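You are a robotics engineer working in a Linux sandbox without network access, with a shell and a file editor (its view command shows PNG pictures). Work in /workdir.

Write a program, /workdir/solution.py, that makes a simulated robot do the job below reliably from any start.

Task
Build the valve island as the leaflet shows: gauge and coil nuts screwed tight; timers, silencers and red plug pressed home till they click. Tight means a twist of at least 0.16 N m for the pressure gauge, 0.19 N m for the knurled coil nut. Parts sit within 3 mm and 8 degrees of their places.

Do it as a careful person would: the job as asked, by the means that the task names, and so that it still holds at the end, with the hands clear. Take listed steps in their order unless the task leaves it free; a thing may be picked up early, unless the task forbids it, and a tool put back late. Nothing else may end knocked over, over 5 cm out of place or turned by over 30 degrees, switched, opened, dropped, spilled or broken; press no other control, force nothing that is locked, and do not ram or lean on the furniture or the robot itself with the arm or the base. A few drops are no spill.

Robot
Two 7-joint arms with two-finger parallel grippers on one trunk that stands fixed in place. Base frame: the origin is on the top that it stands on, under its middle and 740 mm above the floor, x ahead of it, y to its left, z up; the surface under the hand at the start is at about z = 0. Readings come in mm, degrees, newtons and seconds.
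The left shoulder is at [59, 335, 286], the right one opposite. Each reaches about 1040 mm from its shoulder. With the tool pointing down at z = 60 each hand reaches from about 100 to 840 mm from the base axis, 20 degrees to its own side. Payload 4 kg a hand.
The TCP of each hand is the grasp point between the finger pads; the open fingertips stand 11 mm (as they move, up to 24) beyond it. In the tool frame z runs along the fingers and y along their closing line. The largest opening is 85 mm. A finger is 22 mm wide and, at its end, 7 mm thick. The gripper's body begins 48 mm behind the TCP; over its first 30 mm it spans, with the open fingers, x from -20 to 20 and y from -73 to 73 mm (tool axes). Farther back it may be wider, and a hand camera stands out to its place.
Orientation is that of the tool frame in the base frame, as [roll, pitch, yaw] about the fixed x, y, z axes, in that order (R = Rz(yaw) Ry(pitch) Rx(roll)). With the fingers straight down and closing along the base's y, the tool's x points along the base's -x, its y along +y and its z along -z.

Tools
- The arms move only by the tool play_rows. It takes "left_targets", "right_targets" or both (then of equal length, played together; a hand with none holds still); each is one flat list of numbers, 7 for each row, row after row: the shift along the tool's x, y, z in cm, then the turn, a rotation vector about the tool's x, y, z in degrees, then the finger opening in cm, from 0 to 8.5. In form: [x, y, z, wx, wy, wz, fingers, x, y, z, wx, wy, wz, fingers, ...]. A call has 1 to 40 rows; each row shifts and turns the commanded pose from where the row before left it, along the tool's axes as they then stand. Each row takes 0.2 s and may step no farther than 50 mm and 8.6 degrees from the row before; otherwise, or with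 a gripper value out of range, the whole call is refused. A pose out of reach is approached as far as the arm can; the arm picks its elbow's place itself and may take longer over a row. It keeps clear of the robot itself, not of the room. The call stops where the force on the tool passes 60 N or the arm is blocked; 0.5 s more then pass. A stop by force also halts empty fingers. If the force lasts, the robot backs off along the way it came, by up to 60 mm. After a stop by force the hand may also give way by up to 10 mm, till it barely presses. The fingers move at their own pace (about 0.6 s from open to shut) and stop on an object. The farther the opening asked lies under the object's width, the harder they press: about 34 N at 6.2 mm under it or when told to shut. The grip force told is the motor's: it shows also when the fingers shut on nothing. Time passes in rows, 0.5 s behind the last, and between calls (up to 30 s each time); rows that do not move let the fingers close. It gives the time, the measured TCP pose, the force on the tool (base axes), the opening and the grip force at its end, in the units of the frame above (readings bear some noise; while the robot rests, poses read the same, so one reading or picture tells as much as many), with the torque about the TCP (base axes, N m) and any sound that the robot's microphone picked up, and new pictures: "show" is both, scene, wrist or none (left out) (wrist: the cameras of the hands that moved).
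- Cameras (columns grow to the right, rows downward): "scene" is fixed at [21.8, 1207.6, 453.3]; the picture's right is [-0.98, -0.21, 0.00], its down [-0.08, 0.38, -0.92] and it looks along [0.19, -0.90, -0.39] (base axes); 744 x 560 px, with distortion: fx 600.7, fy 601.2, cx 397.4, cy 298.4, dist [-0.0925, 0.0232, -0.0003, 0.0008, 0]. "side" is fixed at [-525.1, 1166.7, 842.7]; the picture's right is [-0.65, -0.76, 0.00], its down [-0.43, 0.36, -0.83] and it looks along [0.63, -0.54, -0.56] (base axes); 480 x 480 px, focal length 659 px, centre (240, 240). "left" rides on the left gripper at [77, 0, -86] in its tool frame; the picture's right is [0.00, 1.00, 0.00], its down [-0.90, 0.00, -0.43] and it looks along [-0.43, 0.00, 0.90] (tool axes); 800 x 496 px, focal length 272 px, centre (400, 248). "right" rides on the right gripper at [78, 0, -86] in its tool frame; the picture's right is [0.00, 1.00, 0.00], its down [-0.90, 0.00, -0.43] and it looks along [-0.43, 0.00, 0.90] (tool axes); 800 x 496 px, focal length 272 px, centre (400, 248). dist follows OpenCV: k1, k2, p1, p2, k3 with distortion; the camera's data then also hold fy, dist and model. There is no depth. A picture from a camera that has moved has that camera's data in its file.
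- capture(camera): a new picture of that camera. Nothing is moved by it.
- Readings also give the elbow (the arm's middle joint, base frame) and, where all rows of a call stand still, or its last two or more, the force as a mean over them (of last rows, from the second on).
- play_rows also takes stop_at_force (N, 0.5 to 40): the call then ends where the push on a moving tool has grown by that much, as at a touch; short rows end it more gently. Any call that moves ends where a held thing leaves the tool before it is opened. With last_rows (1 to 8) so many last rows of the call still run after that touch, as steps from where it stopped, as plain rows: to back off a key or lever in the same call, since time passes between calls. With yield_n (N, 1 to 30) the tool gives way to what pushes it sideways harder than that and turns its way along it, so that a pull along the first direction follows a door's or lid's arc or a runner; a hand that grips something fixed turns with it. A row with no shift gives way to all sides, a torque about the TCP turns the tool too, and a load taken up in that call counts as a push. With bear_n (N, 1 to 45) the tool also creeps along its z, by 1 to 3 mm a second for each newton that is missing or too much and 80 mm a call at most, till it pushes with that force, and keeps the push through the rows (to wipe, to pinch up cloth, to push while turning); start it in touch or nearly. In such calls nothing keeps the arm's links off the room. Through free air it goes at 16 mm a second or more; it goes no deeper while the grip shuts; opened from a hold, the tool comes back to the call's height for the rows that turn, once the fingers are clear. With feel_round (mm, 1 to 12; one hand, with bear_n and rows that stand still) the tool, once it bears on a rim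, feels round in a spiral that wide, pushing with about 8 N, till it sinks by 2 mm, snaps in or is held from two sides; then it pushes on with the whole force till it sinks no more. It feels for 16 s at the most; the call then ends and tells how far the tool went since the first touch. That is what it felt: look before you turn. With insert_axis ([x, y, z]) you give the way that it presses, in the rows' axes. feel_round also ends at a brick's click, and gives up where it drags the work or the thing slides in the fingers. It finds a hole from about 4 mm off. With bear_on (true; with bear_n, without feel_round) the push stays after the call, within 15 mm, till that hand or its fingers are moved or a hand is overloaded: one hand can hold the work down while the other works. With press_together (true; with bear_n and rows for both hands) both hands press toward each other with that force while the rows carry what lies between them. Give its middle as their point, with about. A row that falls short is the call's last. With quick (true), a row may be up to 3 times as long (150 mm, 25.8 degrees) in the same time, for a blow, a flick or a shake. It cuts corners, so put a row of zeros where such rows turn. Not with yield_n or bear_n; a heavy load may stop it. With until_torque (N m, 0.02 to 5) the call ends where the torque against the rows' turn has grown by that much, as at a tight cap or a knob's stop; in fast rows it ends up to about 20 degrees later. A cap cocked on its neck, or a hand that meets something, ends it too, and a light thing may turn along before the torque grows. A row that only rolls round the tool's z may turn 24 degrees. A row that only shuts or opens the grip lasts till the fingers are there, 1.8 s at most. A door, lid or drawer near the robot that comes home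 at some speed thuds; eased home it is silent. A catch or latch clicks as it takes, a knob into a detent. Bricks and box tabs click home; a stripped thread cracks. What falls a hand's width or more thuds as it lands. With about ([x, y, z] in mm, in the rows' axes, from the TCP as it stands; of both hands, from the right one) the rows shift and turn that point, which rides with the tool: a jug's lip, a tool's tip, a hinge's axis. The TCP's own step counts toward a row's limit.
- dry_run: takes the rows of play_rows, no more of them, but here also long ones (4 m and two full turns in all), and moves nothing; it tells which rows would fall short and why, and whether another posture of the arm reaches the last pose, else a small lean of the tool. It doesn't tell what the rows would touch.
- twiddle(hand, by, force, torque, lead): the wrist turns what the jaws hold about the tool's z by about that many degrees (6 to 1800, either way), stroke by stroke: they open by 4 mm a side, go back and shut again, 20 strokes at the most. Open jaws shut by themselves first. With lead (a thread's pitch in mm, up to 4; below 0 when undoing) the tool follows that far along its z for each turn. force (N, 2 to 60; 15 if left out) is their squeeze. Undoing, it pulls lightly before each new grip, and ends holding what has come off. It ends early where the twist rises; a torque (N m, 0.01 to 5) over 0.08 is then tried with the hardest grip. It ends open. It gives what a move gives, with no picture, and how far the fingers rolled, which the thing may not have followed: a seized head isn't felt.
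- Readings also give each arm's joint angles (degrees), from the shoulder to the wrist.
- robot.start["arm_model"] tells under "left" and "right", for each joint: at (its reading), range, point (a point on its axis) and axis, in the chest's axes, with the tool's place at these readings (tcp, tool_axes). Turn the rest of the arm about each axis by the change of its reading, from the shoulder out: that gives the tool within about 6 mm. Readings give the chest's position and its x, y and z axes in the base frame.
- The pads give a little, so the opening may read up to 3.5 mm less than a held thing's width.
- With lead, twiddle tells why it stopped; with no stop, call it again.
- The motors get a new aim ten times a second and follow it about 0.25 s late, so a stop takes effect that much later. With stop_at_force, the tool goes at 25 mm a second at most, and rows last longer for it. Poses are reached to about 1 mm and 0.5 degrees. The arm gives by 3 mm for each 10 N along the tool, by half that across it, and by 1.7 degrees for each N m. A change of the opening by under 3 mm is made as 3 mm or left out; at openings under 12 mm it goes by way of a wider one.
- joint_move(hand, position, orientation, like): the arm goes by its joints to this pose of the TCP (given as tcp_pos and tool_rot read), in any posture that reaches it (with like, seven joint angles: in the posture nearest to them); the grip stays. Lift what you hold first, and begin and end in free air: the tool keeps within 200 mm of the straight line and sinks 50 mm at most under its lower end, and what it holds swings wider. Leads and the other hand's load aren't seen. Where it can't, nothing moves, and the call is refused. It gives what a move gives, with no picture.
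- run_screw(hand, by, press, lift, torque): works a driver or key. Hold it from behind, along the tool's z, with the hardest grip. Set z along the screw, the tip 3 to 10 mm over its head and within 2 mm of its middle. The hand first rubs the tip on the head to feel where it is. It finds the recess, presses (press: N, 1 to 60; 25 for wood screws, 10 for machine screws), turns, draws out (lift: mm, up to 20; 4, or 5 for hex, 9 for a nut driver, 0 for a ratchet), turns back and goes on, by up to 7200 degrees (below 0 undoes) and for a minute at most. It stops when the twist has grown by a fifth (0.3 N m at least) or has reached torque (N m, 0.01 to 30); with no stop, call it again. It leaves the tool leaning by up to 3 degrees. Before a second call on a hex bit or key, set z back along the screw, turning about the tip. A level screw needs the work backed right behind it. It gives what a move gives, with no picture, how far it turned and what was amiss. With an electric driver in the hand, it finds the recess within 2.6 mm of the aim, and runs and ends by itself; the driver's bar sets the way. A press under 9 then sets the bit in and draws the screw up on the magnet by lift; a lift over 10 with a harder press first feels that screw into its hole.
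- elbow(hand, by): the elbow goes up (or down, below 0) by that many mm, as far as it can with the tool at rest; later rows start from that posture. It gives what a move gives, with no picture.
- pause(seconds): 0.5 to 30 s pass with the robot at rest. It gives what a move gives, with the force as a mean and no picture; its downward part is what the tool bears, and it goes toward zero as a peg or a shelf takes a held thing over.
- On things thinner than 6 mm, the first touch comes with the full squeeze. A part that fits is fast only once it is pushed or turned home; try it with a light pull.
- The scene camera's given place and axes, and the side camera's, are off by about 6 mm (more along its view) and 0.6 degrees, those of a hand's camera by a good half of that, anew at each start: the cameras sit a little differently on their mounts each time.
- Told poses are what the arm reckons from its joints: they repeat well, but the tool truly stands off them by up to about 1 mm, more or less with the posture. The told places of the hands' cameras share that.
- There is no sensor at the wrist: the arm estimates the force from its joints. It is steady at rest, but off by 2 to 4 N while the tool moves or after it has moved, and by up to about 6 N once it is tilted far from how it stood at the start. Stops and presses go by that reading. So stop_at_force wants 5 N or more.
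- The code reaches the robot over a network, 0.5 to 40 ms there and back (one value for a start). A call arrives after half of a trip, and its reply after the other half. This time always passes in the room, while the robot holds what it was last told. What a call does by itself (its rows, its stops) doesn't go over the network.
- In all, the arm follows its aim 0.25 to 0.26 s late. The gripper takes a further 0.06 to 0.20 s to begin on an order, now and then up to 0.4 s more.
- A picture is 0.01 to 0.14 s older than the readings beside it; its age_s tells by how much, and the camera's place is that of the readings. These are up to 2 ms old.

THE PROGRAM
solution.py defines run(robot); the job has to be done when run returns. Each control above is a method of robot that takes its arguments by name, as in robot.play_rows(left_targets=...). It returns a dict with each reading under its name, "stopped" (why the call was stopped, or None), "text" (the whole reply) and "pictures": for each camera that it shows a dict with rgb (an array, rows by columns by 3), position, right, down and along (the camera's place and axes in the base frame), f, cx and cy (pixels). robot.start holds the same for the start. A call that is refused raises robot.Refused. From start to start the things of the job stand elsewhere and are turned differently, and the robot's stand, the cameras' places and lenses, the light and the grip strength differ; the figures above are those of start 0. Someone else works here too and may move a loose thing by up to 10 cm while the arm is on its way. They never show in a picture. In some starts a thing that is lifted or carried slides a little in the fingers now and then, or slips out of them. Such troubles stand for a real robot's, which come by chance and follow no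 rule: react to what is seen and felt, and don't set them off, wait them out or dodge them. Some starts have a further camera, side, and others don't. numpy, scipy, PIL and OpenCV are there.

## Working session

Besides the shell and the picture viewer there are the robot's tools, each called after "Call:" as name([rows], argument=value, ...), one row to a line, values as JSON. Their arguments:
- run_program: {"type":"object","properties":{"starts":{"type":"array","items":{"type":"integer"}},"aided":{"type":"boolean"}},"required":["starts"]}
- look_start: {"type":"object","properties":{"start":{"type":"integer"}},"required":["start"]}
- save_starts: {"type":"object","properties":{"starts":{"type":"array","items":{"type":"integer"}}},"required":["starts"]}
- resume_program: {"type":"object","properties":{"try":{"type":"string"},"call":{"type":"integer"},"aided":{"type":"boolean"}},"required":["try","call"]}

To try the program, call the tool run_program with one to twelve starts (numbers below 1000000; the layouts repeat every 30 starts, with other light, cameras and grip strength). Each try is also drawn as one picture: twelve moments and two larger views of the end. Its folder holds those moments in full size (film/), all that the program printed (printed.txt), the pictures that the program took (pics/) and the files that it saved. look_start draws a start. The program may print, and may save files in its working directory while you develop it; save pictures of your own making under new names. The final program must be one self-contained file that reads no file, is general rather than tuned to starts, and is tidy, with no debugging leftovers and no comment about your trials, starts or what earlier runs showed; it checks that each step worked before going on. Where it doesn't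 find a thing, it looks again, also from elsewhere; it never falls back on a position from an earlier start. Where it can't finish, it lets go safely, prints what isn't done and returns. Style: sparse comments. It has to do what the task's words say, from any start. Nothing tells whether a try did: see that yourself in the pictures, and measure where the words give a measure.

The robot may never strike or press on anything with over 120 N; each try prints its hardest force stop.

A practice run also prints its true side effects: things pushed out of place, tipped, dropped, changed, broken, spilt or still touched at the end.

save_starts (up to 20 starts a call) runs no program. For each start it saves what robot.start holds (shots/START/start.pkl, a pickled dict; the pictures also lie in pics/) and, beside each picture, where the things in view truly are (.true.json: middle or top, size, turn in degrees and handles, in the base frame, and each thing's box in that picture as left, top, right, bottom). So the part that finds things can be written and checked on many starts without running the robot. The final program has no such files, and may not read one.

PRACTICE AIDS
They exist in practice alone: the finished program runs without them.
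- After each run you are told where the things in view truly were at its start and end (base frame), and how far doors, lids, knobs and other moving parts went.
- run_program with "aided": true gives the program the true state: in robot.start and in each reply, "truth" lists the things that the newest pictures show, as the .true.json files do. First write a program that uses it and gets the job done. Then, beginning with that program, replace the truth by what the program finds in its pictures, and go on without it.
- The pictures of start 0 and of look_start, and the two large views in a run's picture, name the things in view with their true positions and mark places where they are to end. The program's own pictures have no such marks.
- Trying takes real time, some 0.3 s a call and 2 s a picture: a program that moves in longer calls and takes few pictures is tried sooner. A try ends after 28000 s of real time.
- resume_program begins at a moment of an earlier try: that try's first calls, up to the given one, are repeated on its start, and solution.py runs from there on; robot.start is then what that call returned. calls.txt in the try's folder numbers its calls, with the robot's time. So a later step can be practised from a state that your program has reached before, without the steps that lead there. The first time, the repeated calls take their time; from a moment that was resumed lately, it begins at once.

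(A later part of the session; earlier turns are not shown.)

```bash
cd /workdir && cat src/60_plan.py && cat src/30_parts.py
```

```text
# ---------------------------------------------------------------- choosing grasps

Grip = namedtuple("Grip", "cost arm part tool width play fitting push", defaults=[None])
TILTS = 0, -8, 8, -15, 15, -22, 22, -30, 30, -43, 43


def effort(arm, tools, widths, relief, play=10):
    """The cost of gripping or letting go at these poses; NEVER or more where that can't be done."""
    widths = np.broadcast_to(widths, tools.shape[:-2])
    cost = arm.toll + (lean(tools) / 20) ** 2 + NEVER * ((lean(tools) > 68) | (abs(tools[..., 2, 1]) > 0.2))
    good = cost < NEVER
    cost[good] += np.maximum(arm.strain(tools[good]), arm.strain(shifted(tools[good], 90 * Z)))
    for width in np.unique(widths):
        good = (cost < NEVER) & (widths == width)
        cost[good] += np.sqrt(relief.overlaps(tools[good], hand(width + play, width).cloud)) @ (NEVER, 45, 3, 0.6)
    return cost


def pinches(part):
    """Any ways to get hold of a part by two opposite spots, if only at an end or a corner: poses, widths and costs."""
    points, found = apply(part.pose, part.body.skin(part.body.radius / 16)[0]), []
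    axis = next(axis for axis in part.pose[:3, 2::-1].T if abs(axis[2]) < 0.7)
    spots = grid(np.linspace(-1, 1, 49) * (part.body.radius + 6), np.arange(2, points[:, 2].max() - 4, part.body.radius / 5))
    turns = np.arange(0, 180, 15) if part.kind.round and abs(part.pose[2, 2]) > 0.7 else np.array([-7, 0, 7, 83, 90, 97])
    for level, tilt, roll in product(rot(Z, turns) @ unit(axis * [1, 1, 0]), TILTS, (0, -11, 11)):
        sideways = np.cross(level, Z)
        R = rot(level, tilt) @ np.column_stack([-sideways, level, -Z]) @ rot(X, roll)
        local = points @ R
        tips = (part.middle * [1, 1, 0] + np.outer(spots[:, 0], sideways) + np.outer(spots[:, 1] + 11 * abs(R[2, 0]), Z)) @ R
        depth = np.minimum(11 - abs(local[:, 0] - tips[:, :1]), tips[:, 2:] - local[:, 2])
        contacts, holds = [], []
        for side in (1, -1):
            reach = np.where(depth > -1.5, side * local[:, 1], -np.inf)
            touching = (reach > reach.max(1, keepdims=True) - 0.25) & (depth > 0)
            contacts.append(touching @ local / np.maximum(touching.sum(1, keepdims=True), 1))
            holds.append((depth * touching).max(1))
        span, hold = contacts[0] - contacts[1], np.minimum(*holds)
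        skew = length(span[:, ::2]) / np.maximum(span[:, 1], 1)
        tips[:, 1] = (contacts[0] + contacts[1])[:, 1] / 2
        for i in np.nonzero((hold > 2.5) & (skew < 0.25) & (span[:, 1] > 5) & (span[:, 1] < 75))[0]:
            width = round(span[i, 1])
            tool = frame(R, R @ (tips[i] - fingertip(width) * Z))
            cost = 40 * skew[i] + 15 * ramp(hold[i], 6.5, 2.5) + abs(roll) / 3 + length((contacts[0][i] - part.middle @ R)[::2]) / 5
            found += [(tool @ frame(rot(Z, flip)), width, cost + 15 * (width < 10)) for flip in (0, 180)]
    return [np.array(column) for column in zip(*found)]


def touches(point):
    """Poses that put the shut fingertips down on a point."""
    turns = np.array([rot(Z, turn) @ rot(Y, tilt) @ DOWN for turn, tilt in product(range(0, 360, 15), (0, -10, 10, -20, 20))])
    tips = fingertip(0) * Z - 9 * np.sign(turns[:, 2:, 0].round(2)) * X
    return frame(turns, point - np.einsum("nij,nj->ni", turns, tips))


def hemmed_in(part, arms, things, coming):
    """Whether it will be much harder to get hold of a part once some more things stand there."""
    tools, widths, cost = pinches(part)
    others = [thing for thing in things if thing is not part]
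    now, later = (min((effort(arm, tools, widths, relief, 5) + cost).min() for arm in arms)
                  for relief in (Relief(others), Relief(others + coming)))
    note("hemmed", part.kind.name, part.middle, now, later)
    return min(now, 200) + 12 < later


def spread_out(points, count):
    """The numbers of some points that lie far from each other."""
    chosen = [length(points - points.mean(0)).argmax()]
    while len(chosen) < min(count, len(points)):
        chosen.append(length(points[:, None] - points[chosen]).min(1).argmax())
    return chosen


class Planner:
    """Finds the cheapest way of a part to a free seat: by way of the bench if it has to be turned or passed on."""
    DETOUR = 40.0

    def __init__(self, parts, seats, base, arms, things):
        self.parts, self.kind, self.seats, self.base, self.arms, self.things = parts, parts[0].kind, seats, base, arms, things
        self.relief = Relief([thing for thing in things if [thing] != parts])

    def tools(self, poses, grasps):
        return poses[:, None, None] @ self.kind.twins[:, None] @ grasps

    def seating(self, arm, grasps, widths):
        """Costs by seat, twin and grasp; a thread wants room for a first turn."""
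        cost = effort(arm, self.tools(shifted(self.seats, self.kind.short * Z), grasps), widths, self.relief, self.kind.play)
        if self.kind.thread:
            cost = cost + np.mean([np.roll(cost, steps, 1) for steps in range(1, 9)], 0).clip(max=15)
        return cost

    @cached_property
    def spots(self):
        """Points of the bench that have room for the part."""
        spots = apply(self.base, grid(range(-200, 201, 25), range(-240, 141, 25), [0]))
        room = lifted(np.vstack([SIDES * r for r in np.linspace(0, self.kind.body.radius + 5, 5)]), 2)
        spots = spots[(self.relief.overlaps(frame(p=spots), room)[:, -1] == 0) & (spots[:, 0] > 140)]
        return spots[spread_out(spots, 20)]

    @cached_property
    def stops(self):
        """Poses on the free spots in which the part may be put down."""
        rests = {0, 1, *(self.kind.resting(part.pose) for part in self.parts)}
        lies = self.kind.lies(self.kind.rests[sorted(rests)], 30)
        return np.concatenate([shifted(lies, spot) for spot in self.spots])

    def stopping(self, arm, grasps, widths, drop):
        """Costs by stop, twin and grasp, with the part so far above the bench."""
        return effort(arm, self.tools(shifted(self.stops, drop * Z), grasps), widths, self.relief) + 15 * drop

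    @cached_property
    def direct(self):
        """For each arm and grasp: the cost of going straight to a seat."""
        kind = self.kind
        return {arm: self.seating(arm, kind.grasps, kind.widths).min((0, 1)) + NEVER * ~kind.fitting for arm in self.arms}

    @cached_property
    def detours(self):
        """With up to four stops: the cost from each stop on, and for each arm and grasp the whole cost."""
        there, above = ({arm: self.stopping(arm, self.kind.grasps, self.kind.widths, drop).min(1) for arm in self.arms} for drop in (0, 4))
        onward = self.direct
        for _ in range(4):
            value = self.DETOUR + np.min([(there[arm] + onward[arm]).min(1) for arm in self.arms], 0)
            onward = {arm: np.minimum(self.direct[arm], (np.minimum(there[arm], above[arm]) + value[:, None]).min(0)) for arm in self.arms}
        return value, onward

    def shove(self, part, relief):
        """The best Grip that only pushes a part elsewhere, with the side of the shut fingers."""
        foot, radius, found = part.foot + 3 * Z, part.body.radius, []
        before = Relief(self.things)
        for way in lifted(SIDES[::2], 0):
            there, push = shifted(part.pose, [30 * way]), (radius + 28) * way
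            grasps = self.tools(there, self.kind.grasps)
            then = min(400, *((effort(arm, grasps, self.kind.widths, relief) + self.detours[1][arm]).min() for arm in self.arms))
            then += np.sqrt(relief.overlaps(shifted(there, 2 * Z), part.body.cloud))[0] @ (8, 4, 2, 1)
            for aside, arm in product((0, -radius / 2, radius / 2), self.arms):
                tools = touches(foot - (radius + 16) * way + aside * np.cross(way, Z))
                cost = np.max([effort(arm, shifted(tools, share * push), 0, relief if share else before, 0) for share in (0, 0.5, 1)], 0)
                found.append(Grip(cost.min() + 4 * self.DETOUR + then, arm, part, tools[cost.argmin()], 0, 0, False, push))
        return min(found, key=lambda grip: grip.cost)

    def pick(self, busy):
        """The best Grip to begin with."""
        kind, parts, best = self.kind, self.parts, []
        reliefs = [Relief([thing for thing in self.things if thing is not part]) for part in parts]

        def consider(options, play, onward):
            for part, relief in zip(parts, reliefs):
                tools, widths, cost, fitting = options(part)
                for arm in self.arms:
                    total = effort(arm, tools, widths, relief, play) + cost + onward[arm] + 0.4 * arm.way_to(tools) + 15 * (arm is not busy)
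                    i = np.unravel_index(total.argmin(), total.shape)
                    best.append(Grip(total[i], arm, part, tools[i], widths[i[-1]], play, fitting[i[-1]]))
            return min(grip.cost for grip in best)

        def proper(part):
            return self.tools(part.pose[None], kind.grasps)[0], kind.widths, 0, kind.fitting

        def makeshift(part):
            tools, widths, cost = pinches(part)
            onward = self.detours[0][kind.resting(self.stops) == kind.resting(part.pose)].min()
            return tools, widths, cost + onward, np.zeros(len(tools), bool)

        if consider(proper, 10, self.direct) > self.DETOUR and consider(proper, 10, self.detours[1]) > 2 * self.DETOUR:
            if consider(makeshift, 5, dict.fromkeys(self.arms, 10)) > 5 * self.DETOUR:
                best += map(self.shove, parts, reliefs)
        grip = min(best, key=lambda grip: grip.cost)
        note("pick", grip.arm.side, kind.name, grip.part.middle, "cost", grip.cost, grip.tool, grip.arm.joints(grip.tool).round(), grip.push, grip.width, grip.play)
        if grip.cost >= NEVER:
            raise Setback(f"there is no way to take the {kind.name} where it lies")
        return grip

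    def put(self, arm, to_seat):
        """The pose to bring the held part to, and whether that is a seat."""
        grasp = arm.grasp[None]
        poses = self.seats
        cost = self.seating(arm, grasp, arm.width)[..., 0] + NEVER * (not to_seat)
        if cost.min() > self.DETOUR:
            poses = np.concatenate([poses, self.stops])
            there = np.min([self.stopping(arm, grasp, arm.width, drop)[..., 0] for drop in (0, 4, 12)], 0)
            cost = np.vstack([cost, there + self.detours[0][:, None].clip(max=NEVER / 2)])
        if cost.min() >= NEVER:  # Held so badly that it can only be laid down as it hangs.
            hanging = frame(rot(Z, np.arange(0, 360, 30)) @ DOWN, (arm.cloud[:, 2].max() + 2) * Z) @ inv(arm.grasp)
            poses = np.concatenate([self.seats, *[shifted(hanging, spot) for spot in self.spots]])
            cost = effort(arm, self.tools(poses, grasp), arm.width, self.relief)[..., 0]
            cost[:len(self.seats)] = cost[:, 1:] = NEVER
        tools = self.tools(poses, grasp)[:, :, 0]
        place, twin = np.unravel_index((cost + 0.4 * arm.way_to(tools)).argmin(), cost.shape)
        note("put", place < len(self.seats), poses[place], "cost", cost[place, twin], tools[place, twin], arm.joints(tools[place, twin]).round())
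        if cost[place, twin] >= NEVER:
            raise Setback(f"there is no place to put the {self.kind.name}")
        return poses[place] @ self.kind.twins[twin], place < len(self.seats)


# ---------------------------------------------------------------- the station and its parts

TOP = 32.0
STEMS = (-56, 0, 56)
RINGS = np.array([[-43, -73, 33.3], [-43, 73, 33.3], [-43, 30, 33.3]])
MANIFOLD = Body(
    block(-62.5, 62.5, -95, 95, 0, TOP, "metal", 3), block(-11, 11, -116, 116, 0, 3),
    *[rod(4.5, 3, 7.5, None, 0, y) for y in (-106, 106)],
    *[rod(r, z, z, colour, x, y) for (x, y, z), ring, hole in zip(RINGS, (8, 8, 7), (3.7, 3.7, 2.8))
      for r, colour in ((ring, "blue"), (hole, "black"))],
    rod(9.1, 33.7, 33.7, "metal", -43, -20), rod(5.4, 33.7, 33.7, "black", -43, -20),
    *[rod(r, z0, z1, "metal", x, y) for y in STEMS for r, z0, z1, x in ((6, TOP, 68, 42), (3.9, 68, 77.3, 42), (2.5, TOP, 38.5, 10))])
RACK = Body(block(-68, 148, 158, 202, 0, 21))
# What to keep off, seen from the manifold: the leaflets, the wall and the kit beyond the tape.
LEAFLETS = Body(*[block(256 + x, 900, y - 210, y + 210, 0, 10 + 1.38 * x) for x in range(0, 196, 7) for y in (0, -605)])
SURROUNDINGS = Body(block(470, 900, -1500, 900, 0, 1500), block(50, 150, -420, -300, 0, 18), block(-62, 24, -420, -334, 0, 66),
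                    block(116, 148, -420, -362, 0, 46), block(-130, 200, -900, -415, 0, 150))
BENCH = (-340, 400), (-400, 340)
COLUMNS = np.array([[60, -330], [60, 330]])
TRUNK = Body(rod(51, 0, 45), block(-130, 77, -28, 28, 68, 88, None, 8), block(-400, 20, -22, 22, 88, 1500, None, 20),
             *[rod(50, 0, 1500, None, x, y) for x, y in COLUMNS])


def lay(down):
    """The rotation that makes a part's direction point down."""
    axis = np.cross(down, -Z)
    return rot(unit(axis) if length(axis) > 1e-6 else Y, np.degrees(np.arccos(-unit(down)[2])))


class Kind:
    """A sort of part, drawn as it stands when fitted.

    seats: its places on the manifold. entry: how far above its seat it meets what takes it.
    lead: how much of that way it sinks under a light touch. short: how much of it the fingers can't follow.
    thread: pitch and degrees of turn, if it is screwed. clicks: it is a push fit.
    spins: turns about z that change nothing. downs: the sides it may rest on; it is put down on the first two.
    grips: closing axis, middle, width and how far the pads may jut out sideways; only the first suits the seat.
    floor: the lowest the fingers may be.
    patches: colours it is spotted by, each with its height, a radius where it shows and one where it doesn't.
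    """

    def __init__(self, name, body, seats, entry, lead, spins, downs, grips, floor, patches, thread=None, clicks=False, short=0):
        self.name, self.body, self.seats = name, body, frame(p=seats)
        self.entry, self.lead, self.floor, self.thread, self.clicks, self.patches = entry, lead, floor, thread, clicks, patches
        self.short, self.play = short, 10 if thread else 7
        self.round, self.twins = spins > 2, frame(rot(Z, np.arange(spins) * 360 / spins))
        self.rests = np.array([frame(lay(down), body.extent(unit(down)) * Z) for down in downs])
        limits = [(unit(down), body.extent(unit(down)) - 2) for down in downs if length(down) == 1]
        found = [(self.grasp(closing * sign, middle, width, tilt, limits, overhang), width, i == 0)
                 for i, (closing, middle, width, overhang) in enumerate(grips)
                 for sign in ((1,) if spins > 1 and closing[2] == 0 else (1, -1)) for tilt in range(-180, 180, 15)]
        self.grasps, self.widths, self.fitting = (np.array(column) for column in zip(*[f for f in found if f[0] is not None]))

    def grasp(self, closing, middle, width, tilt, limits, overhang):
        """The tool's pose in the part, with the pads drawn back from whatever the part may stand on."""
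        along = rot(closing, tilt) @ (X if closing[2] else -Z)
        across = np.cross(closing, along)
        end = middle + 10 * along
        for down, limit in [(-Z, -self.floor)] + [(s * d, v) for d, v in limits for s in ((1, -1) if d[0] and self.round else (1,))]:
            if down @ along > 0.2 and abs(down @ closing) < 0.5:
                end = end - down * max(0, down @ end + 11 * abs(down @ across) - limit - overhang * abs(down[0]))
        if min((end - middle) @ along, 11 - abs((end - middle) @ across)) > 0.5:
            return frame(np.column_stack([across, closing, along]), end - fingertip(width) * along)

    def resting(self, poses):
        """The number of the rest that each pose is nearest to."""
        ups = (poses[..., None, :, :] @ self.twins)[..., 2, :3]
        return (ups @ self.rests[:, 2, :3].T).max(-2).argmax(-1)

    def lies(self, rests, step):
        """The ways it may rest, with its middle over the origin."""
        poses = []
        for rest in rests:
            upright = abs(rest[2, 2]) > 0.99
            rest = shifted(rest, -apply(rest, self.body.middle) * [1, 1, 0])
            poses += list(frame(rot(Z, np.arange(0, 360 / len(self.twins) if upright else 360, max(step, 15)))) @ rest)
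        return np.array(poses)


GAUGE = Kind(
    "pressure gauge",
    Body(rod(5, 0, 8, "bronze"), rod(7.5, 8, 17.5, "bronze"), rod(20, 17.5, 36.5, "black"), rod(18.2, 36.5, 36.5, "white")),
    seats=[(-43, -20, 26.5)], entry=7.2, lead=2.5, spins=24, downs=[-Z, -X, Z, -0.9 * X - 0.79 * Z],
    grips=[(Y, 27.5 * Z, 40, 0)], floor=12, patches=[("black", 36, 19.5, 14), ("black", 22, 12, 36)], thread=(1.0, 1050))
COIL = Kind(
    "coil",
    Body(block(-15, 15, -15, 15, 0, 36, "black", 2.5), block(-47, -15, -15, 15, 0, 19.5, "black", 2.5),
         block(-35.7, -28.3, -6, 6, 19.5, 27.5, "white", 0.5), rod(6.2, 36, 36, "black")),
    seats=[(42, y, TOP) for y in STEMS], entry=45.3, lead=41.5, spins=1, downs=[-Z, X, Y, -Y, -X, Z, Z - 0.42 * X],
    grips=[(Y, 18 * Z - 6 * X, 30, 0), (X, 12 * Z - 16 * X, 62, 0), (Z, 18 * Z, 36, 0)], floor=2,
    patches=[("black", 14, 8, 46)])
NUT = Kind(
    "coil nut",
    Body(rod(7.5, 0, 4.5, "metal"), rod(12, 4.5, 14, "metal"), rod(4.5, 14, 14, "black"), rod(4.5, 0, 0, "black")),
    seats=[(42, y, 68) for y in STEMS], entry=9.3, lead=0.8, spins=24, downs=[-Z, -X, Z],
    grips=[(Y, 9.5 * Z, 25, 0), (Y, 9 * Z, 25, 4)], floor=2.5, patches=[("black", 13.5, 1.5, 9)], thread=(1.2, 2200))
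TIMER = Kind(
    "timer",
    Body(block(-13.5, 13.5, -13.5, 13.5, 0, 30.3, "yellow", 2.5), rod(5.3, 30.3, 30.3, "black"),
         block(-4.6, 4.6, -0.9, 0.9, 30.3, 30.3, "white"), *[rod(1.3, 30.3, 30.3, "green", 0, y) for y in (-9, 9)],
         block(-4.3, 4.3, -6.3, 6.3, 0, 0, "black")),
    seats=[(10, y, 52) for y in STEMS], entry=7.5, lead=-1.5, spins=2, downs=[-Z, X, Y, Z],
    grips=[(Y, 16 * Z, 27, 0), (X, 16 * Z, 27, 0), (Z, 15 * Z, 30, 0)], floor=2,
    patches=[("yellow", 15, 8, 27)], clicks=True)
SILENCER = Kind(
    "silencer", Body(rod(3.75, 0, 14, "black"), rod(7.8, 14, 19.7, "black"), rod(7.5, 19.7, 48.7, "bronze")),
    seats=RINGS[:2] - 12 * Z, entry=12, lead=5, spins=24, downs=[-X, Z],
    grips=[(Y, 35 * Z, 15.4, 0)], floor=15, patches=[("bronze", 8, 3, 19)], clicks=True)
PLUG = Kind(
    "red plug", Body(rod(2.8, 0, 14, "black"), rod(6.5, 14, 31.7, "red")),
    seats=RINGS[2:] - 12 * Z, entry=12, lead=2.5, spins=24, downs=[-X, Z],
    grips=[(Y, 28.5 * Z, 13.4, 0), (Y, 20 * Z, 13.4, 4)], floor=12.5,
    patches=[("red", 7, 2.5, 15)], clicks=True, short=7)
ORDER = GAUGE, COIL, NUT, TIMER, SILENCER, PLUG
```

```bash
cd /workdir && cat src/40_vision.py && cat w/devtail.py && cat w/lg.sh
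```

```text
# ---------------------------------------------------------------- seeing

SURE, FAIR, FAINT = 0.5, 0.3, 0.2


def told_pose(picture):
    U, _, V = np.linalg.svd(np.column_stack([picture[axis] for axis in ("right", "down", "along")]))
    return frame(U @ V, picture["position"])


class Camera:
    """A hand's camera: its place on the tool, its lens, and the colour the bench has in it."""

    def __init__(self, picture, tool):
        self.mount = self.told = inv(tool) @ told_pose(picture)
        self.f, self.centre = picture["f"], np.array([picture["cx"], picture["cy"]]) - 0.5
        self.size = np.array(picture["rgb"].shape[1::-1])
        self.white, self.calibrated = None, False


class View:
    def __init__(self, camera, tool, opening, rgb=None):
        self.camera, self.tool, self.opening = camera, tool, opening
        self.hand = Thing(gripper(round(opening)), tool)
        self.image = None if rgb is None else cv2.GaussianBlur(rgb.astype(np.float32), (0, 0), 0.7)

    @property
    def pose(self):
        return self.tool @ self.camera.mount

    @property
    def eye(self):
        return self.pose[:3, 3]

    def project(self, points):
        pose = self.pose
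        q = (points - pose[:3, 3]) @ pose[:3, :3]
        return self.camera.centre + self.camera.f * q[..., :2] / np.maximum(q[..., 2:], 1)

    def pixels(self, points):
        uv = np.clip(self.project(points) + 0.5, 0, self.camera.size - 1).astype(int)
        return uv[..., 1], uv[..., 0]

    def on_level(self, uv, z):
        rays = lifted((uv - self.camera.centre) / self.camera.f, 1) @ self.pose[:3, :3].T
        return self.eye + rays * ((z - self.eye[2]) / np.minimum(rays[:, 2:], -1e-3))

    def in_the_way(self, things, point, radius):
        """Those things that may hide some of a ball."""
        return [thing for thing in things if thing.hides(point[None], self.eye, radius)[0]]

    def sees(self, points, things):
        uv = self.project(points)
        seen = (uv > 5).all(1) & (uv < self.camera.size - 6).all(1)
        for thing, grow in [(self.hand, 1.2)] + [(thing, -0.4) for thing in things]:
            seen[seen] = ~thing.hides(points[seen], self.eye, grow)
        return seen

    @cached_property
    def likeness(self):
        """How well each pixel suits each colour, from 0 to 1."""
        r, g, b = np.moveaxis(self.image / self.camera.white.astype(np.float32), -1, 0)
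        reddish, yellowish = (r - g) / (r + g + 0.12), (g - b) / (g + b + 0.12)
        grey = ramp(np.maximum(abs(reddish), abs(yellowish)), 0.2, 0.1)
        window = np.ones((int(45 * self.camera.f / self.eye[2]) | 1,) * 2, np.uint8)
        dark = np.maximum(ramp(g, 0.5, 0.3), ramp(g / (cv2.morphologyEx(g, cv2.MORPH_CLOSE, window) + 0.01), 0.75, 0.5))
        warm = ramp(reddish, 0.42, 0.28)
        layers = {"black": dark * grey, "red": ramp(reddish, 0.14, 0.3), "yellow": ramp(yellowish, 0.16, 0.32) * warm,
                  "bronze": ramp(reddish, 0.03, 0.07) * ramp(yellowish, 0.04, 0.1) * ramp(yellowish, 0.55, 0.42) * warm}
        plain = 0.6 * grey * ramp(g, 0.2, 0.4)
        return np.stack([layers.get(colour, plain) for colour in COLOURS]).astype(np.float16)

    def edge(self, uv, normals, reach, contrast):
        """How far along each normal the picture has an edge of the right sense, and how clear it is."""
        steps = np.arange(-reach - 1.5, reach + 1.51, 0.5)
        across = np.array([-1, 0, 1])[:, None] * (normals[:, ::-1] * [-1, 1])[:, None, None]
        at = (uv[:, None, None] + steps[:, None, None] * normals[:, None, None] + across).astype(np.float32)
        profile = cv2.remap(self.image, at.reshape(len(uv), -1, 2), None, cv2.INTER_CUBIC).reshape(len(uv), -1, 3, 3).mean(2)
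        change = (profile[:, 2:] - profile[:, :-2]) * 100 / self.camera.white
        size = length(change)
        before, peak, after = size[:, :-2], size[:, 1:-1], size[:, 2:]
        good = (peak >= before) & (peak > after) & (peak > 3) & (np.sum(change[:, 1:-1] * contrast[:, None], -1) >= 0)
        merit = good * np.sqrt(peak) * np.exp(-(steps[2:-2] / reach) ** 2)
        best = np.arange(len(uv)), merit.argmax(1)
        a, b, c = before[best], peak[best], after[best]
        return steps[2:-2][best[1]] + 0.25 * (a - c) / np.minimum(a - 2 * b + c, -1e-6), good[best] * b / (b + 6)

    def misfits(self, body, pose, things, reach):
        """For each edge point that shows: its place, the pixels it moves by per mm, its misfit, weight and clearness."""
        points, tangents, inward, contrast = body.edges(apply(inv(pose), self.eye))
        points = apply(pose, points)
        seen = self.sees(points, things)
        if not seen.any():
            return np.zeros((0, 9))
        points, tangents, inward = points[seen], tangents[seen] @ pose[:3, :3].T, inward[seen] @ pose[:3, :3].T
        uv = self.project(points)
        normals = unit(self.project(points + 0.1 * tangents) - uv)[:, ::-1] * [-1, 1]
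        normals[np.sum((self.project(points + 0.1 * inward) - uv) * normals, 1) < 0] *= -1
        misfit, clearness = self.edge(uv, normals, reach, contrast[seen])
        q = (points - self.eye) @ self.pose[:3, :3]
        slope = lifted(normals, -np.sum(normals * q[:, :2], 1) / q[:, 2]) * self.camera.f / q[:, 2:]
        weight = length(np.cross(tangents, unit(points - self.eye))) * np.minimum(1, body.spacing * self.camera.f / q[:, 2] / 3)
        return np.column_stack([points, slope @ self.pose[:3, :3].T, misfit, weight, clearness])


def jacobian(rows, about):
    """How the misfits change with a shift along and a turn about the axes of a frame."""
    slope, axes = rows[:, 3:6], about[:3, :3]
    return np.hstack([slope @ axes, np.radians(np.cross(rows[:, :3] - about[:3, 3], slope)) @ axes])


def robust_step(J, rows, so_far, slack, reach):
    step, stiffness = np.zeros(len(slack)), 1 / np.square(slack)
    for scale in np.array([2, 1.5, 1, 1, 1, 1]) * max(0.4, reach / 4):
        weight = 4 * rows[:, 7] * rows[:, 8] / (1 + ((rows[:, 6] - J @ step) / scale) ** 2) ** 2
        step = np.linalg.solve(J.T @ (J * weight[:, None]) + np.diag(stiffness), J.T @ (weight * rows[:, 6]) - stiffness * so_far)
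    return step


def nudge(step):
    return frame(rot(step[3:], 1.0), step[:3])


def fit(body, pose, views, things, slack, axes=np.eye(3), reaches=(4, 3, 2, 2), doubt=8):
    """The pose at which a body's edges suit the pictures best, and the share found of them and of some doubt."""
    middle = apply(pose, body.middle)
    hiders = [view.in_the_way(things, middle, body.radius + 10) for view in views]
    so_far = np.zeros(6)
    for reach in reaches:
        rows = np.vstack([view.misfits(body, pose, near, reach) for view, near in zip(views, hiders)])
        about = frame(axes, apply(pose, body.middle))
        J = jacobian(rows, about)
        step = robust_step(J, rows, so_far, slack, reach)
        pose, so_far = about @ nudge(step) @ inv(about) @ pose, so_far + step
    found = rows[:, 8] * np.exp(-((rows[:, 6] - J @ step) / 0.9) ** 2)
    return pose, found @ rows[:, 7] / (rows[:, 7].sum() + doubt)


def calibrate(camera, views, base, things, slack, guess):
    """The camera's place on the hand and the manifold's pose by pictures of that, and the share of its edges found."""
    slack, so_far = np.array([3, 3, 6, 0.4, 0.4, 0.4, *slack]), np.pad(guess, (0, 9))
    camera.mount = camera.told @ frame(p=guess)
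    for reach in (12, 10, 8, 6, 4, 3, 2, 2):
        rows = [view.misfits(MANIFOLD, base, things, reach) for view in views]
        J = [np.hstack([-jacobian(seen, view.pose), jacobian(seen, base)]) for seen, view in zip(rows, views)]
        step = robust_step(np.vstack(J), np.vstack(rows), so_far, slack, reach)
        camera.mount, base, so_far = camera.mount @ nudge(step[:6]), base @ nudge(step[6:]), so_far + step
    return camera.mount, base, fit(MANIFOLD, base, views, things, np.full(6, 0.01), reaches=(2,))[1]


def find_manifold(view):
    """The manifold's pose by its three blue rings, or None."""
    bright = view.image[view.image[..., 1] >= np.percentile(view.image[..., 1], 75)]
    if view.camera.white is None:
        view.camera.white = np.median(bright, 0)
    blue = np.log((view.image[..., 2] + 20) / (view.image[..., 0] + 20))
    size = 5 * view.camera.f / (view.eye[2] - TOP)
    blue = ndimage.gaussian_filter(blue, size) - ndimage.gaussian_filter(blue, 3 * size)
    peaks = np.argwhere((blue == ndimage.maximum_filter(blue, 9)) & (blue > 0.04))
    peaks = peaks[np.argsort(-blue[tuple(peaks.T)])[:40]]
    points, found = view.on_level(peaks[:, ::-1], RINGS[0, 2]), []
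    for a, b in product(points, points):
        if abs(length(b - a) / length(RINGS[1] - RINGS[0]) - 1) > 0.08:
            continue
        R = rot(Z, np.degrees(np.arctan2(a[0] - b[0], b[1] - a[1])))
        base = frame(R, (a + b) / 2 - R @ RINGS[:2].mean(0))
        if length(points - apply(base, RINGS[2])).min() < 7:
            found.append(fit(MANIFOLD, base, [view], [], (8, 8, 8, 0.5, 0.5, 3), reaches=(6, 5, 4, 3, 2, 2)))
    base, share = max(found, key=lambda f: f[1], default=(None, 0))
    note("manifold", len(found), share)
    if share > 0.25:
        R = rot(Z, np.degrees(np.arctan2(base[1, 0], base[0, 0])))
        return frame(R, base[:3, 3] * [1, 1, 0])


def colour_evidence(body, pose, shifts, views, hiders):
    """For each shift of a pose: how many pixels speak for the body less those against, and the share that suits it."""
    points, normals, areas, colours = body.skin(body.radius / 7)
    suiting, covered, attainable = np.zeros(len(shifts)), 0, 1e-6
    for view, things in zip(views, hiders):
        eye = apply(inv(pose), view.eye)
        weight = areas * np.sum(normals * unit(eye - points), 1) * (view.camera.f / length(eye - points)) ** 2
        seen = weight > 0
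        seen[seen] = ~body.hides(points[seen], eye) & view.sees(apply(pose, points[seen]), things)
        likeness = view.likeness[(colours[seen], *view.pixels(apply(pose, points[seen]) + shifts[:, None]))]
        suiting += likeness.astype(float) @ weight[seen]
        covered += weight[seen].sum()
        attainable += weight[seen] @ np.where(np.isin(colours[seen], PLAIN), 0.6, 1)
    return 2 * suiting - covered, suiting / attainable


def best_pose(kind, poses, shifts, views, things, slack, tries=4, **options):
    """Tries poses and shifts by colour, fits the best by their edges, and gives the winner with its score."""
    body = kind.body
    middle = apply(poses[0], body.middle)
    hiders = [view.in_the_way(things, middle, body.radius + 25) for view in views]
    evidence = np.array([colour_evidence(body, pose, shifts, views, hiders)[0] for pose in poses])
    poses = shifted(poses, shifts[evidence.argmax(1)])
    tried, found = [], []
    for pose in poses[np.argsort(-evidence.max(1))]:
        if len(tried) < tries and all(apart(other @ kind.twins, pose)[1].min() > 20 for other in tried):
            tried.append(pose)
            found.append(judged(kind, pose, views, things, slack, **options))
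    return max(found, key=lambda f: f[1])


def judged(kind, pose, views, things, slack, loose=True, **options):
    """A part's pose fitted by its edges, and a score from 0 to 1 that counts its colours, and whether a loose part has room there."""
    pose, share = fit(kind.body, pose, views, things, slack, **options)
    for thing in things:
        if loose and thing.body in (MANIFOLD, RACK):
            share *= 1 - 0.7 * ramp(thing.body.distance(apply(inv(thing.pose) @ pose, kind.body.cloud)).min(), -3, -6)
    suiting = colour_evidence(kind.body, pose, np.zeros((1, 3)), views, [things] * len(views))[1][0]
    note("   judged", kind.name, pose, share, suiting, quiet=True)
    return pose, share * ramp(suiting, 0.3, 0.9)


def settled(body, pose):
    """A pose with the small error in its height taken out, if it rests on the bench, the rack or the manifold."""
    gaps = [0, RACK.extent(Z), TOP] - apply(pose, body.corners)[..., 2].min()
    gap = gaps[abs(gaps).argmin()]
    return shifted(pose, gap * Z * (abs(gap) < 3))


def likely_places(patch, views, cells, visible):
    """Points of a grid on the bench over which a patch of colour shows, the best first."""
    colour, height, inner, outer = patch
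    ring = lifted(SIDES[::2], 0)
    heat, weight = 0, 0.3
    for view, seen in zip(views, visible):
        layer = view.likeness[COLOURS.index(colour)]
        within, around = (layer[view.pixels(cells[seen][:, None] + height * Z + r * ring)].mean(1) for r in (inner, outer))
        own = np.zeros(seen.shape)
        own[seen] = within - around
        heat, weight = heat + own, weight + seen
    heat = ndimage.gaussian_filter(heat / weight, min(inner, abs(outer - inner)) / 6)
    peaks = (heat == ndimage.maximum_filter(heat, 1 + 2 * round(max(inner, outer) / 6))) & (heat > 0.15)
    note("  places", patch, np.sort(heat[peaks])[::-1][:8], quiet=True)
    return cells[peaks][np.argsort(-heat[peaks])]


def find_parts(kind, count, views, things, cells, visible, least, spare):
    """The best finds for so many parts of a kind, with their scores; some spare places are tried too."""
    found = []
    for place in np.vstack([likely_places(patch, views, cells, visible)[:count + spare] for patch in kind.patches]):
        if any(length((part.middle - place)[:2]) < 0.7 * kind.body.radius for part, score in found if score > SURE):
            continue
        around = place + 12 * Z + lifted(SIDES[::4] * kind.body.radius / 2, 0)
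        sharpness = np.array([view.sees(around, things).mean() / length(view.eye - place) for view in views])
        near = [views[i] for i in np.argsort(-sharpness)[:4] if sharpness[i] > 0]
        shifts = grid(*[np.linspace(-0.45, 0.45, 11) * kind.body.radius] * 2, [0])
        poses = shifted(kind.lies(kind.rests, 15), place)
        pose, score = best_pose(kind, poses, shifts, near, things, (4, 4, 0.3, 0.5, 0.5, 8))
        if score < SURE and len(near) > 1:
            pose, score = max((pose, score), leaning(kind, pose, near, things), key=lambda f: f[1])
        note("  found", kind.name, apply(pose, kind.body.middle), pose, score, len(near), quiet=True)
        found.append((Thing(kind.body, settled(kind.body, pose), kind), score))
    kept = []
    for part, score in sorted(found, key=lambda f: -f[1]):
        if score > least and all(length(part.middle - other.middle) > 0.8 * kind.body.radius for other, _ in kept):
            kept.append((part, score))
    return kept[:count]


def refit(part, view, things):
    """A better pose for a part that is known roughly, and its score. Of poses that look alike, the likelier one is believed."""
    kind, slack, shifts = part.kind, (3, 3, 0.3, 0.5, 0.5, 8), grid(*[np.arange(-8, 9, 2)] * 2, [0])
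    found = [judged(kind, part.pose, [view], things, (2, 2, 0.3, 0.5, 0.5, 4))]
    pivots = part.middle, apply(part.pose, kind.body.centres[kind.body.radii.argmax()])
    for pose in part.pose @ frame(rot(Z, [0, 90] if len(kind.twins) == 2 else [0])):
        poses = np.concatenate([turned(pose, Z, np.arange(0, 360, 90), pivot) for pivot in pivots])
        found.append(best_pose(kind, poses, shifts, [view], things, slack))
    for number in set(range(len(kind.rests))) - {kind.resting(part.pose)}:
        pose, score = best_pose(kind, shifted(kind.lies(kind.rests[[number]], 15), part.foot), shifts, [view], things, slack, tries=3)
        found.append((pose, 0.9 * score))
    note("  rests", *[f"{kind.resting(f[0])}:{f[1]:.2f}" for f in found])
    odds = [(1 if kind.resting(pose) else 1.15) * (1 if apart(pose @ kind.twins, part.pose)[1].min() > 20 else 1.1) for pose, _ in found]
    return found[np.argmax([score * odd for (_, score), odd in zip(found, odds)])]


def leaning(kind, pose, views, things):
    """Another fit, for a part that may lean on something."""
    middle, axis = apply(pose, kind.body.middle), pose[:3, 1]
    poses = turned(pose, axis, np.arange(-25, 26, 12.5), middle)
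    pose, score = best_pose(kind, poses, grid([-3, 0, 3], [-3, 0, 3], [0, 3, 6, 9]), views, things, (3, 3, 3, 6, 6, 6), tries=2)
    return pose, 0.9 * score


# ---- development aids
import pickle, time, os, traceback
LOG = open('log.txt', 'w'); CALLS = [0]; NVIEW = [0]; STATE = {}
def fmt(a):
    if isinstance(a, np.ndarray) and a.shape == (4, 4): return '<%s z%s x%s>' % (a[:3, 3].round(1).tolist(), a[:3, 2].round(2).tolist(), a[:3, 0].round(2).tolist())
    if isinstance(a, np.ndarray): return str(a.astype(float).round(2).tolist()).replace(' ', '')
    if isinstance(a, float): return '%.2f' % a
    return str(a)
def log(*a): print(*map(fmt, a), file=LOG, flush=True)
def dump(job):
    s = job.station
    return dict(base=s.base, cams=[(a.camera.told, a.camera.mount, a.camera.white, a.camera.calibrated) for a in job.arms], arm=job.arm and job.arms.index(job.arm),
                parts=[[(ORDER0.index(p.kind), p.pose) for p in l if p.kind] for l in (s.fitted, s.loose)], aims=[(a.aim, a.opening) for a in job.arms], pending=s.pending and (ORDER0.index(s.pending.kind), s.pending.pose))
ORDER0 = ORDER
def note(tag, *a, quiet=False):
    if tag == 'played':
        arm, some, opt = a; l = arm.last
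        extra = [x[:200] if not x.startswith('stopped in') else 'STOP ' + x.split('): ')[-1][:36] for x in l['text'].split('\n') if not x.startswith(('left', 'right', 'chest', 't:', 'truth'))]
        log('   . %d t%.0f %s n%d' % (CALLS[0], l['t'], arm.side[0], len(some)), arm.pose[:3, 3].round(1), 'e', (arm.pose - some[-1])[:3, 3].round(1), '%.1f' % apart(arm.pose, some[-1])[1], 'F', np.array(arm.reading('force')), 'Tz', arm.reading('wrist_torque')[2], 'w', arm.reading('grip_width'), 'q', str(np.round(arm.reading('joint angles')).astype(int).tolist()).replace(' ', ''), *extra)
    elif tag == 'looked':
        arm, view, pic = a; NVIEW[0] += 1
        ok, png = cv2.imencode('.png', pic['rgb'])
        pickle.dump(dict(pic={k: v for k, v in pic.items() if k != 'rgb'}, png=png, tool=view.tool, width=view.opening, side=arm.side, state=dump(STATE['job']), truth=STATE.get('truth'),
                         held=arm.part and (ORDER0.index(arm.part.kind), arm.grasp)), open('view%03d.pkl' % NVIEW[0], 'wb'))
        log('view', NVIEW[0], view.tool, rotvec((told_pose(pic) @ inv(arm.camera.told))[:3, :3] @ view.tool[:3, :3].T), (told_pose(pic) @ inv(arm.camera.told) - view.tool)[:3, 3])
        if arm.part and STATE.get('truth'):
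            m = apply(arm.carried, arm.part.body.middle); o = min(STATE['truth'], key=lambda o: length(m - o['centre']))
            log('   truth in hand', np.array(o['centre']) - m, o['yaw'], o['tilt'])
    elif tag == 'checkpoint':
        if STATE.get('cp') == CALLS[0]: return
        STATE['cp'] = CALLS[0]; pickle.dump(dump(a[0]), open('state%d.pkl' % CALLS[0], 'wb')); log('== checkpoint', CALLS[0], 'fitted', len(a[0].station.fitted), 'cpu', round(time.process_time() - STATE['cpu']))
    elif tag == 'begin':
        job = STATE['job'] = a[0]
        if RESUME:
            d = pickle.load(open('/workdir/runs/%s/state%d.pkl' % RESUME, 'rb')); s = job.station; s.base = d['base']; CALLS[0] = RESUME[1]
            for arm, c, m in zip(job.arms, d['cams'], d['aims']): arm.camera.told, arm.camera.mount, arm.camera.white, arm.camera.calibrated = c; arm.aim, arm.opening = m
            s.fitted, s.loose = ([Thing(ORDER0[k].body, p, ORDER0[k]) for k, p in l] for l in d['parts'])
            job.arm = job.arms[d['arm']]
            if d.get('pending'): s.pending = Thing(ORDER0[d['pending'][0]].body, d['pending'][1], ORDER0[d['pending'][0]])
            main, other = sorted(job.arms, key=lambda arm: abs(length((arm.shoulder - s.base[:3, 3])[:2]) - 450)); other.toll = 8
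            job.find_station = lambda: True
            if s.fitted: job.make_way = lambda: True
            adv = job.advance; job.advance = lambda kind: not len(s.free_seats(kind)) or adv(kind)
    else: log(('   ' if quiet else '') + tag, *a)
class Counted:
    def __init__(s, robot):
        s.robot = robot; s.start = robot.start; s.Refused = robot.Refused
        if RESUME: s.start = dict(robot.start, pictures=pickle.load(open('/workdir/shots/0/start.pkl', 'rb'))['pictures'])
    def __getattr__(s, name):
        def call(**k):
            r = getattr(s.robot, name)(**k); CALLS[0] += 1
            if name == 'capture': STATE['truth'] = r.get('truth')
            return r
        return call
_print = print
def print(*a, **k):
    _print(*a, **k)
    if 'file' not in k:
        _print('!!', *a, file=LOG, flush=True); STATE['said'] = STATE.get('said', 0) + 1
        if STATE['said'] == MAXFAIL and 'Not done' not in a[0]: raise Enough()
class Enough(BaseException): pass
MAXFAIL = 4
_run = run
RESUME = None
def run(robot):
    STATE['cpu'] = time.process_time()
    try: _run(Counted(robot))
    except Enough: pass
    except Exception: log(traceback.format_exc()); raise
#!/bin/bash
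# lg.sh run [from] [to] [v]: condensed log
f=/workdir/runs/$1/log.txt
awk -v a="checkpoint ${2:-0} " -v b="checkpoint ${3:-99999} " 'BEGIN{on=(a=="checkpoint 0 ")} index($0,a){on=1} on{print} index($0,b){exit}' $f | grep -v '^     ' | if [ -n "$4" ]; then cat; else grep -v '^   \. ' | grep -v '^view'; fi | cut -c1-${W:-200}
```

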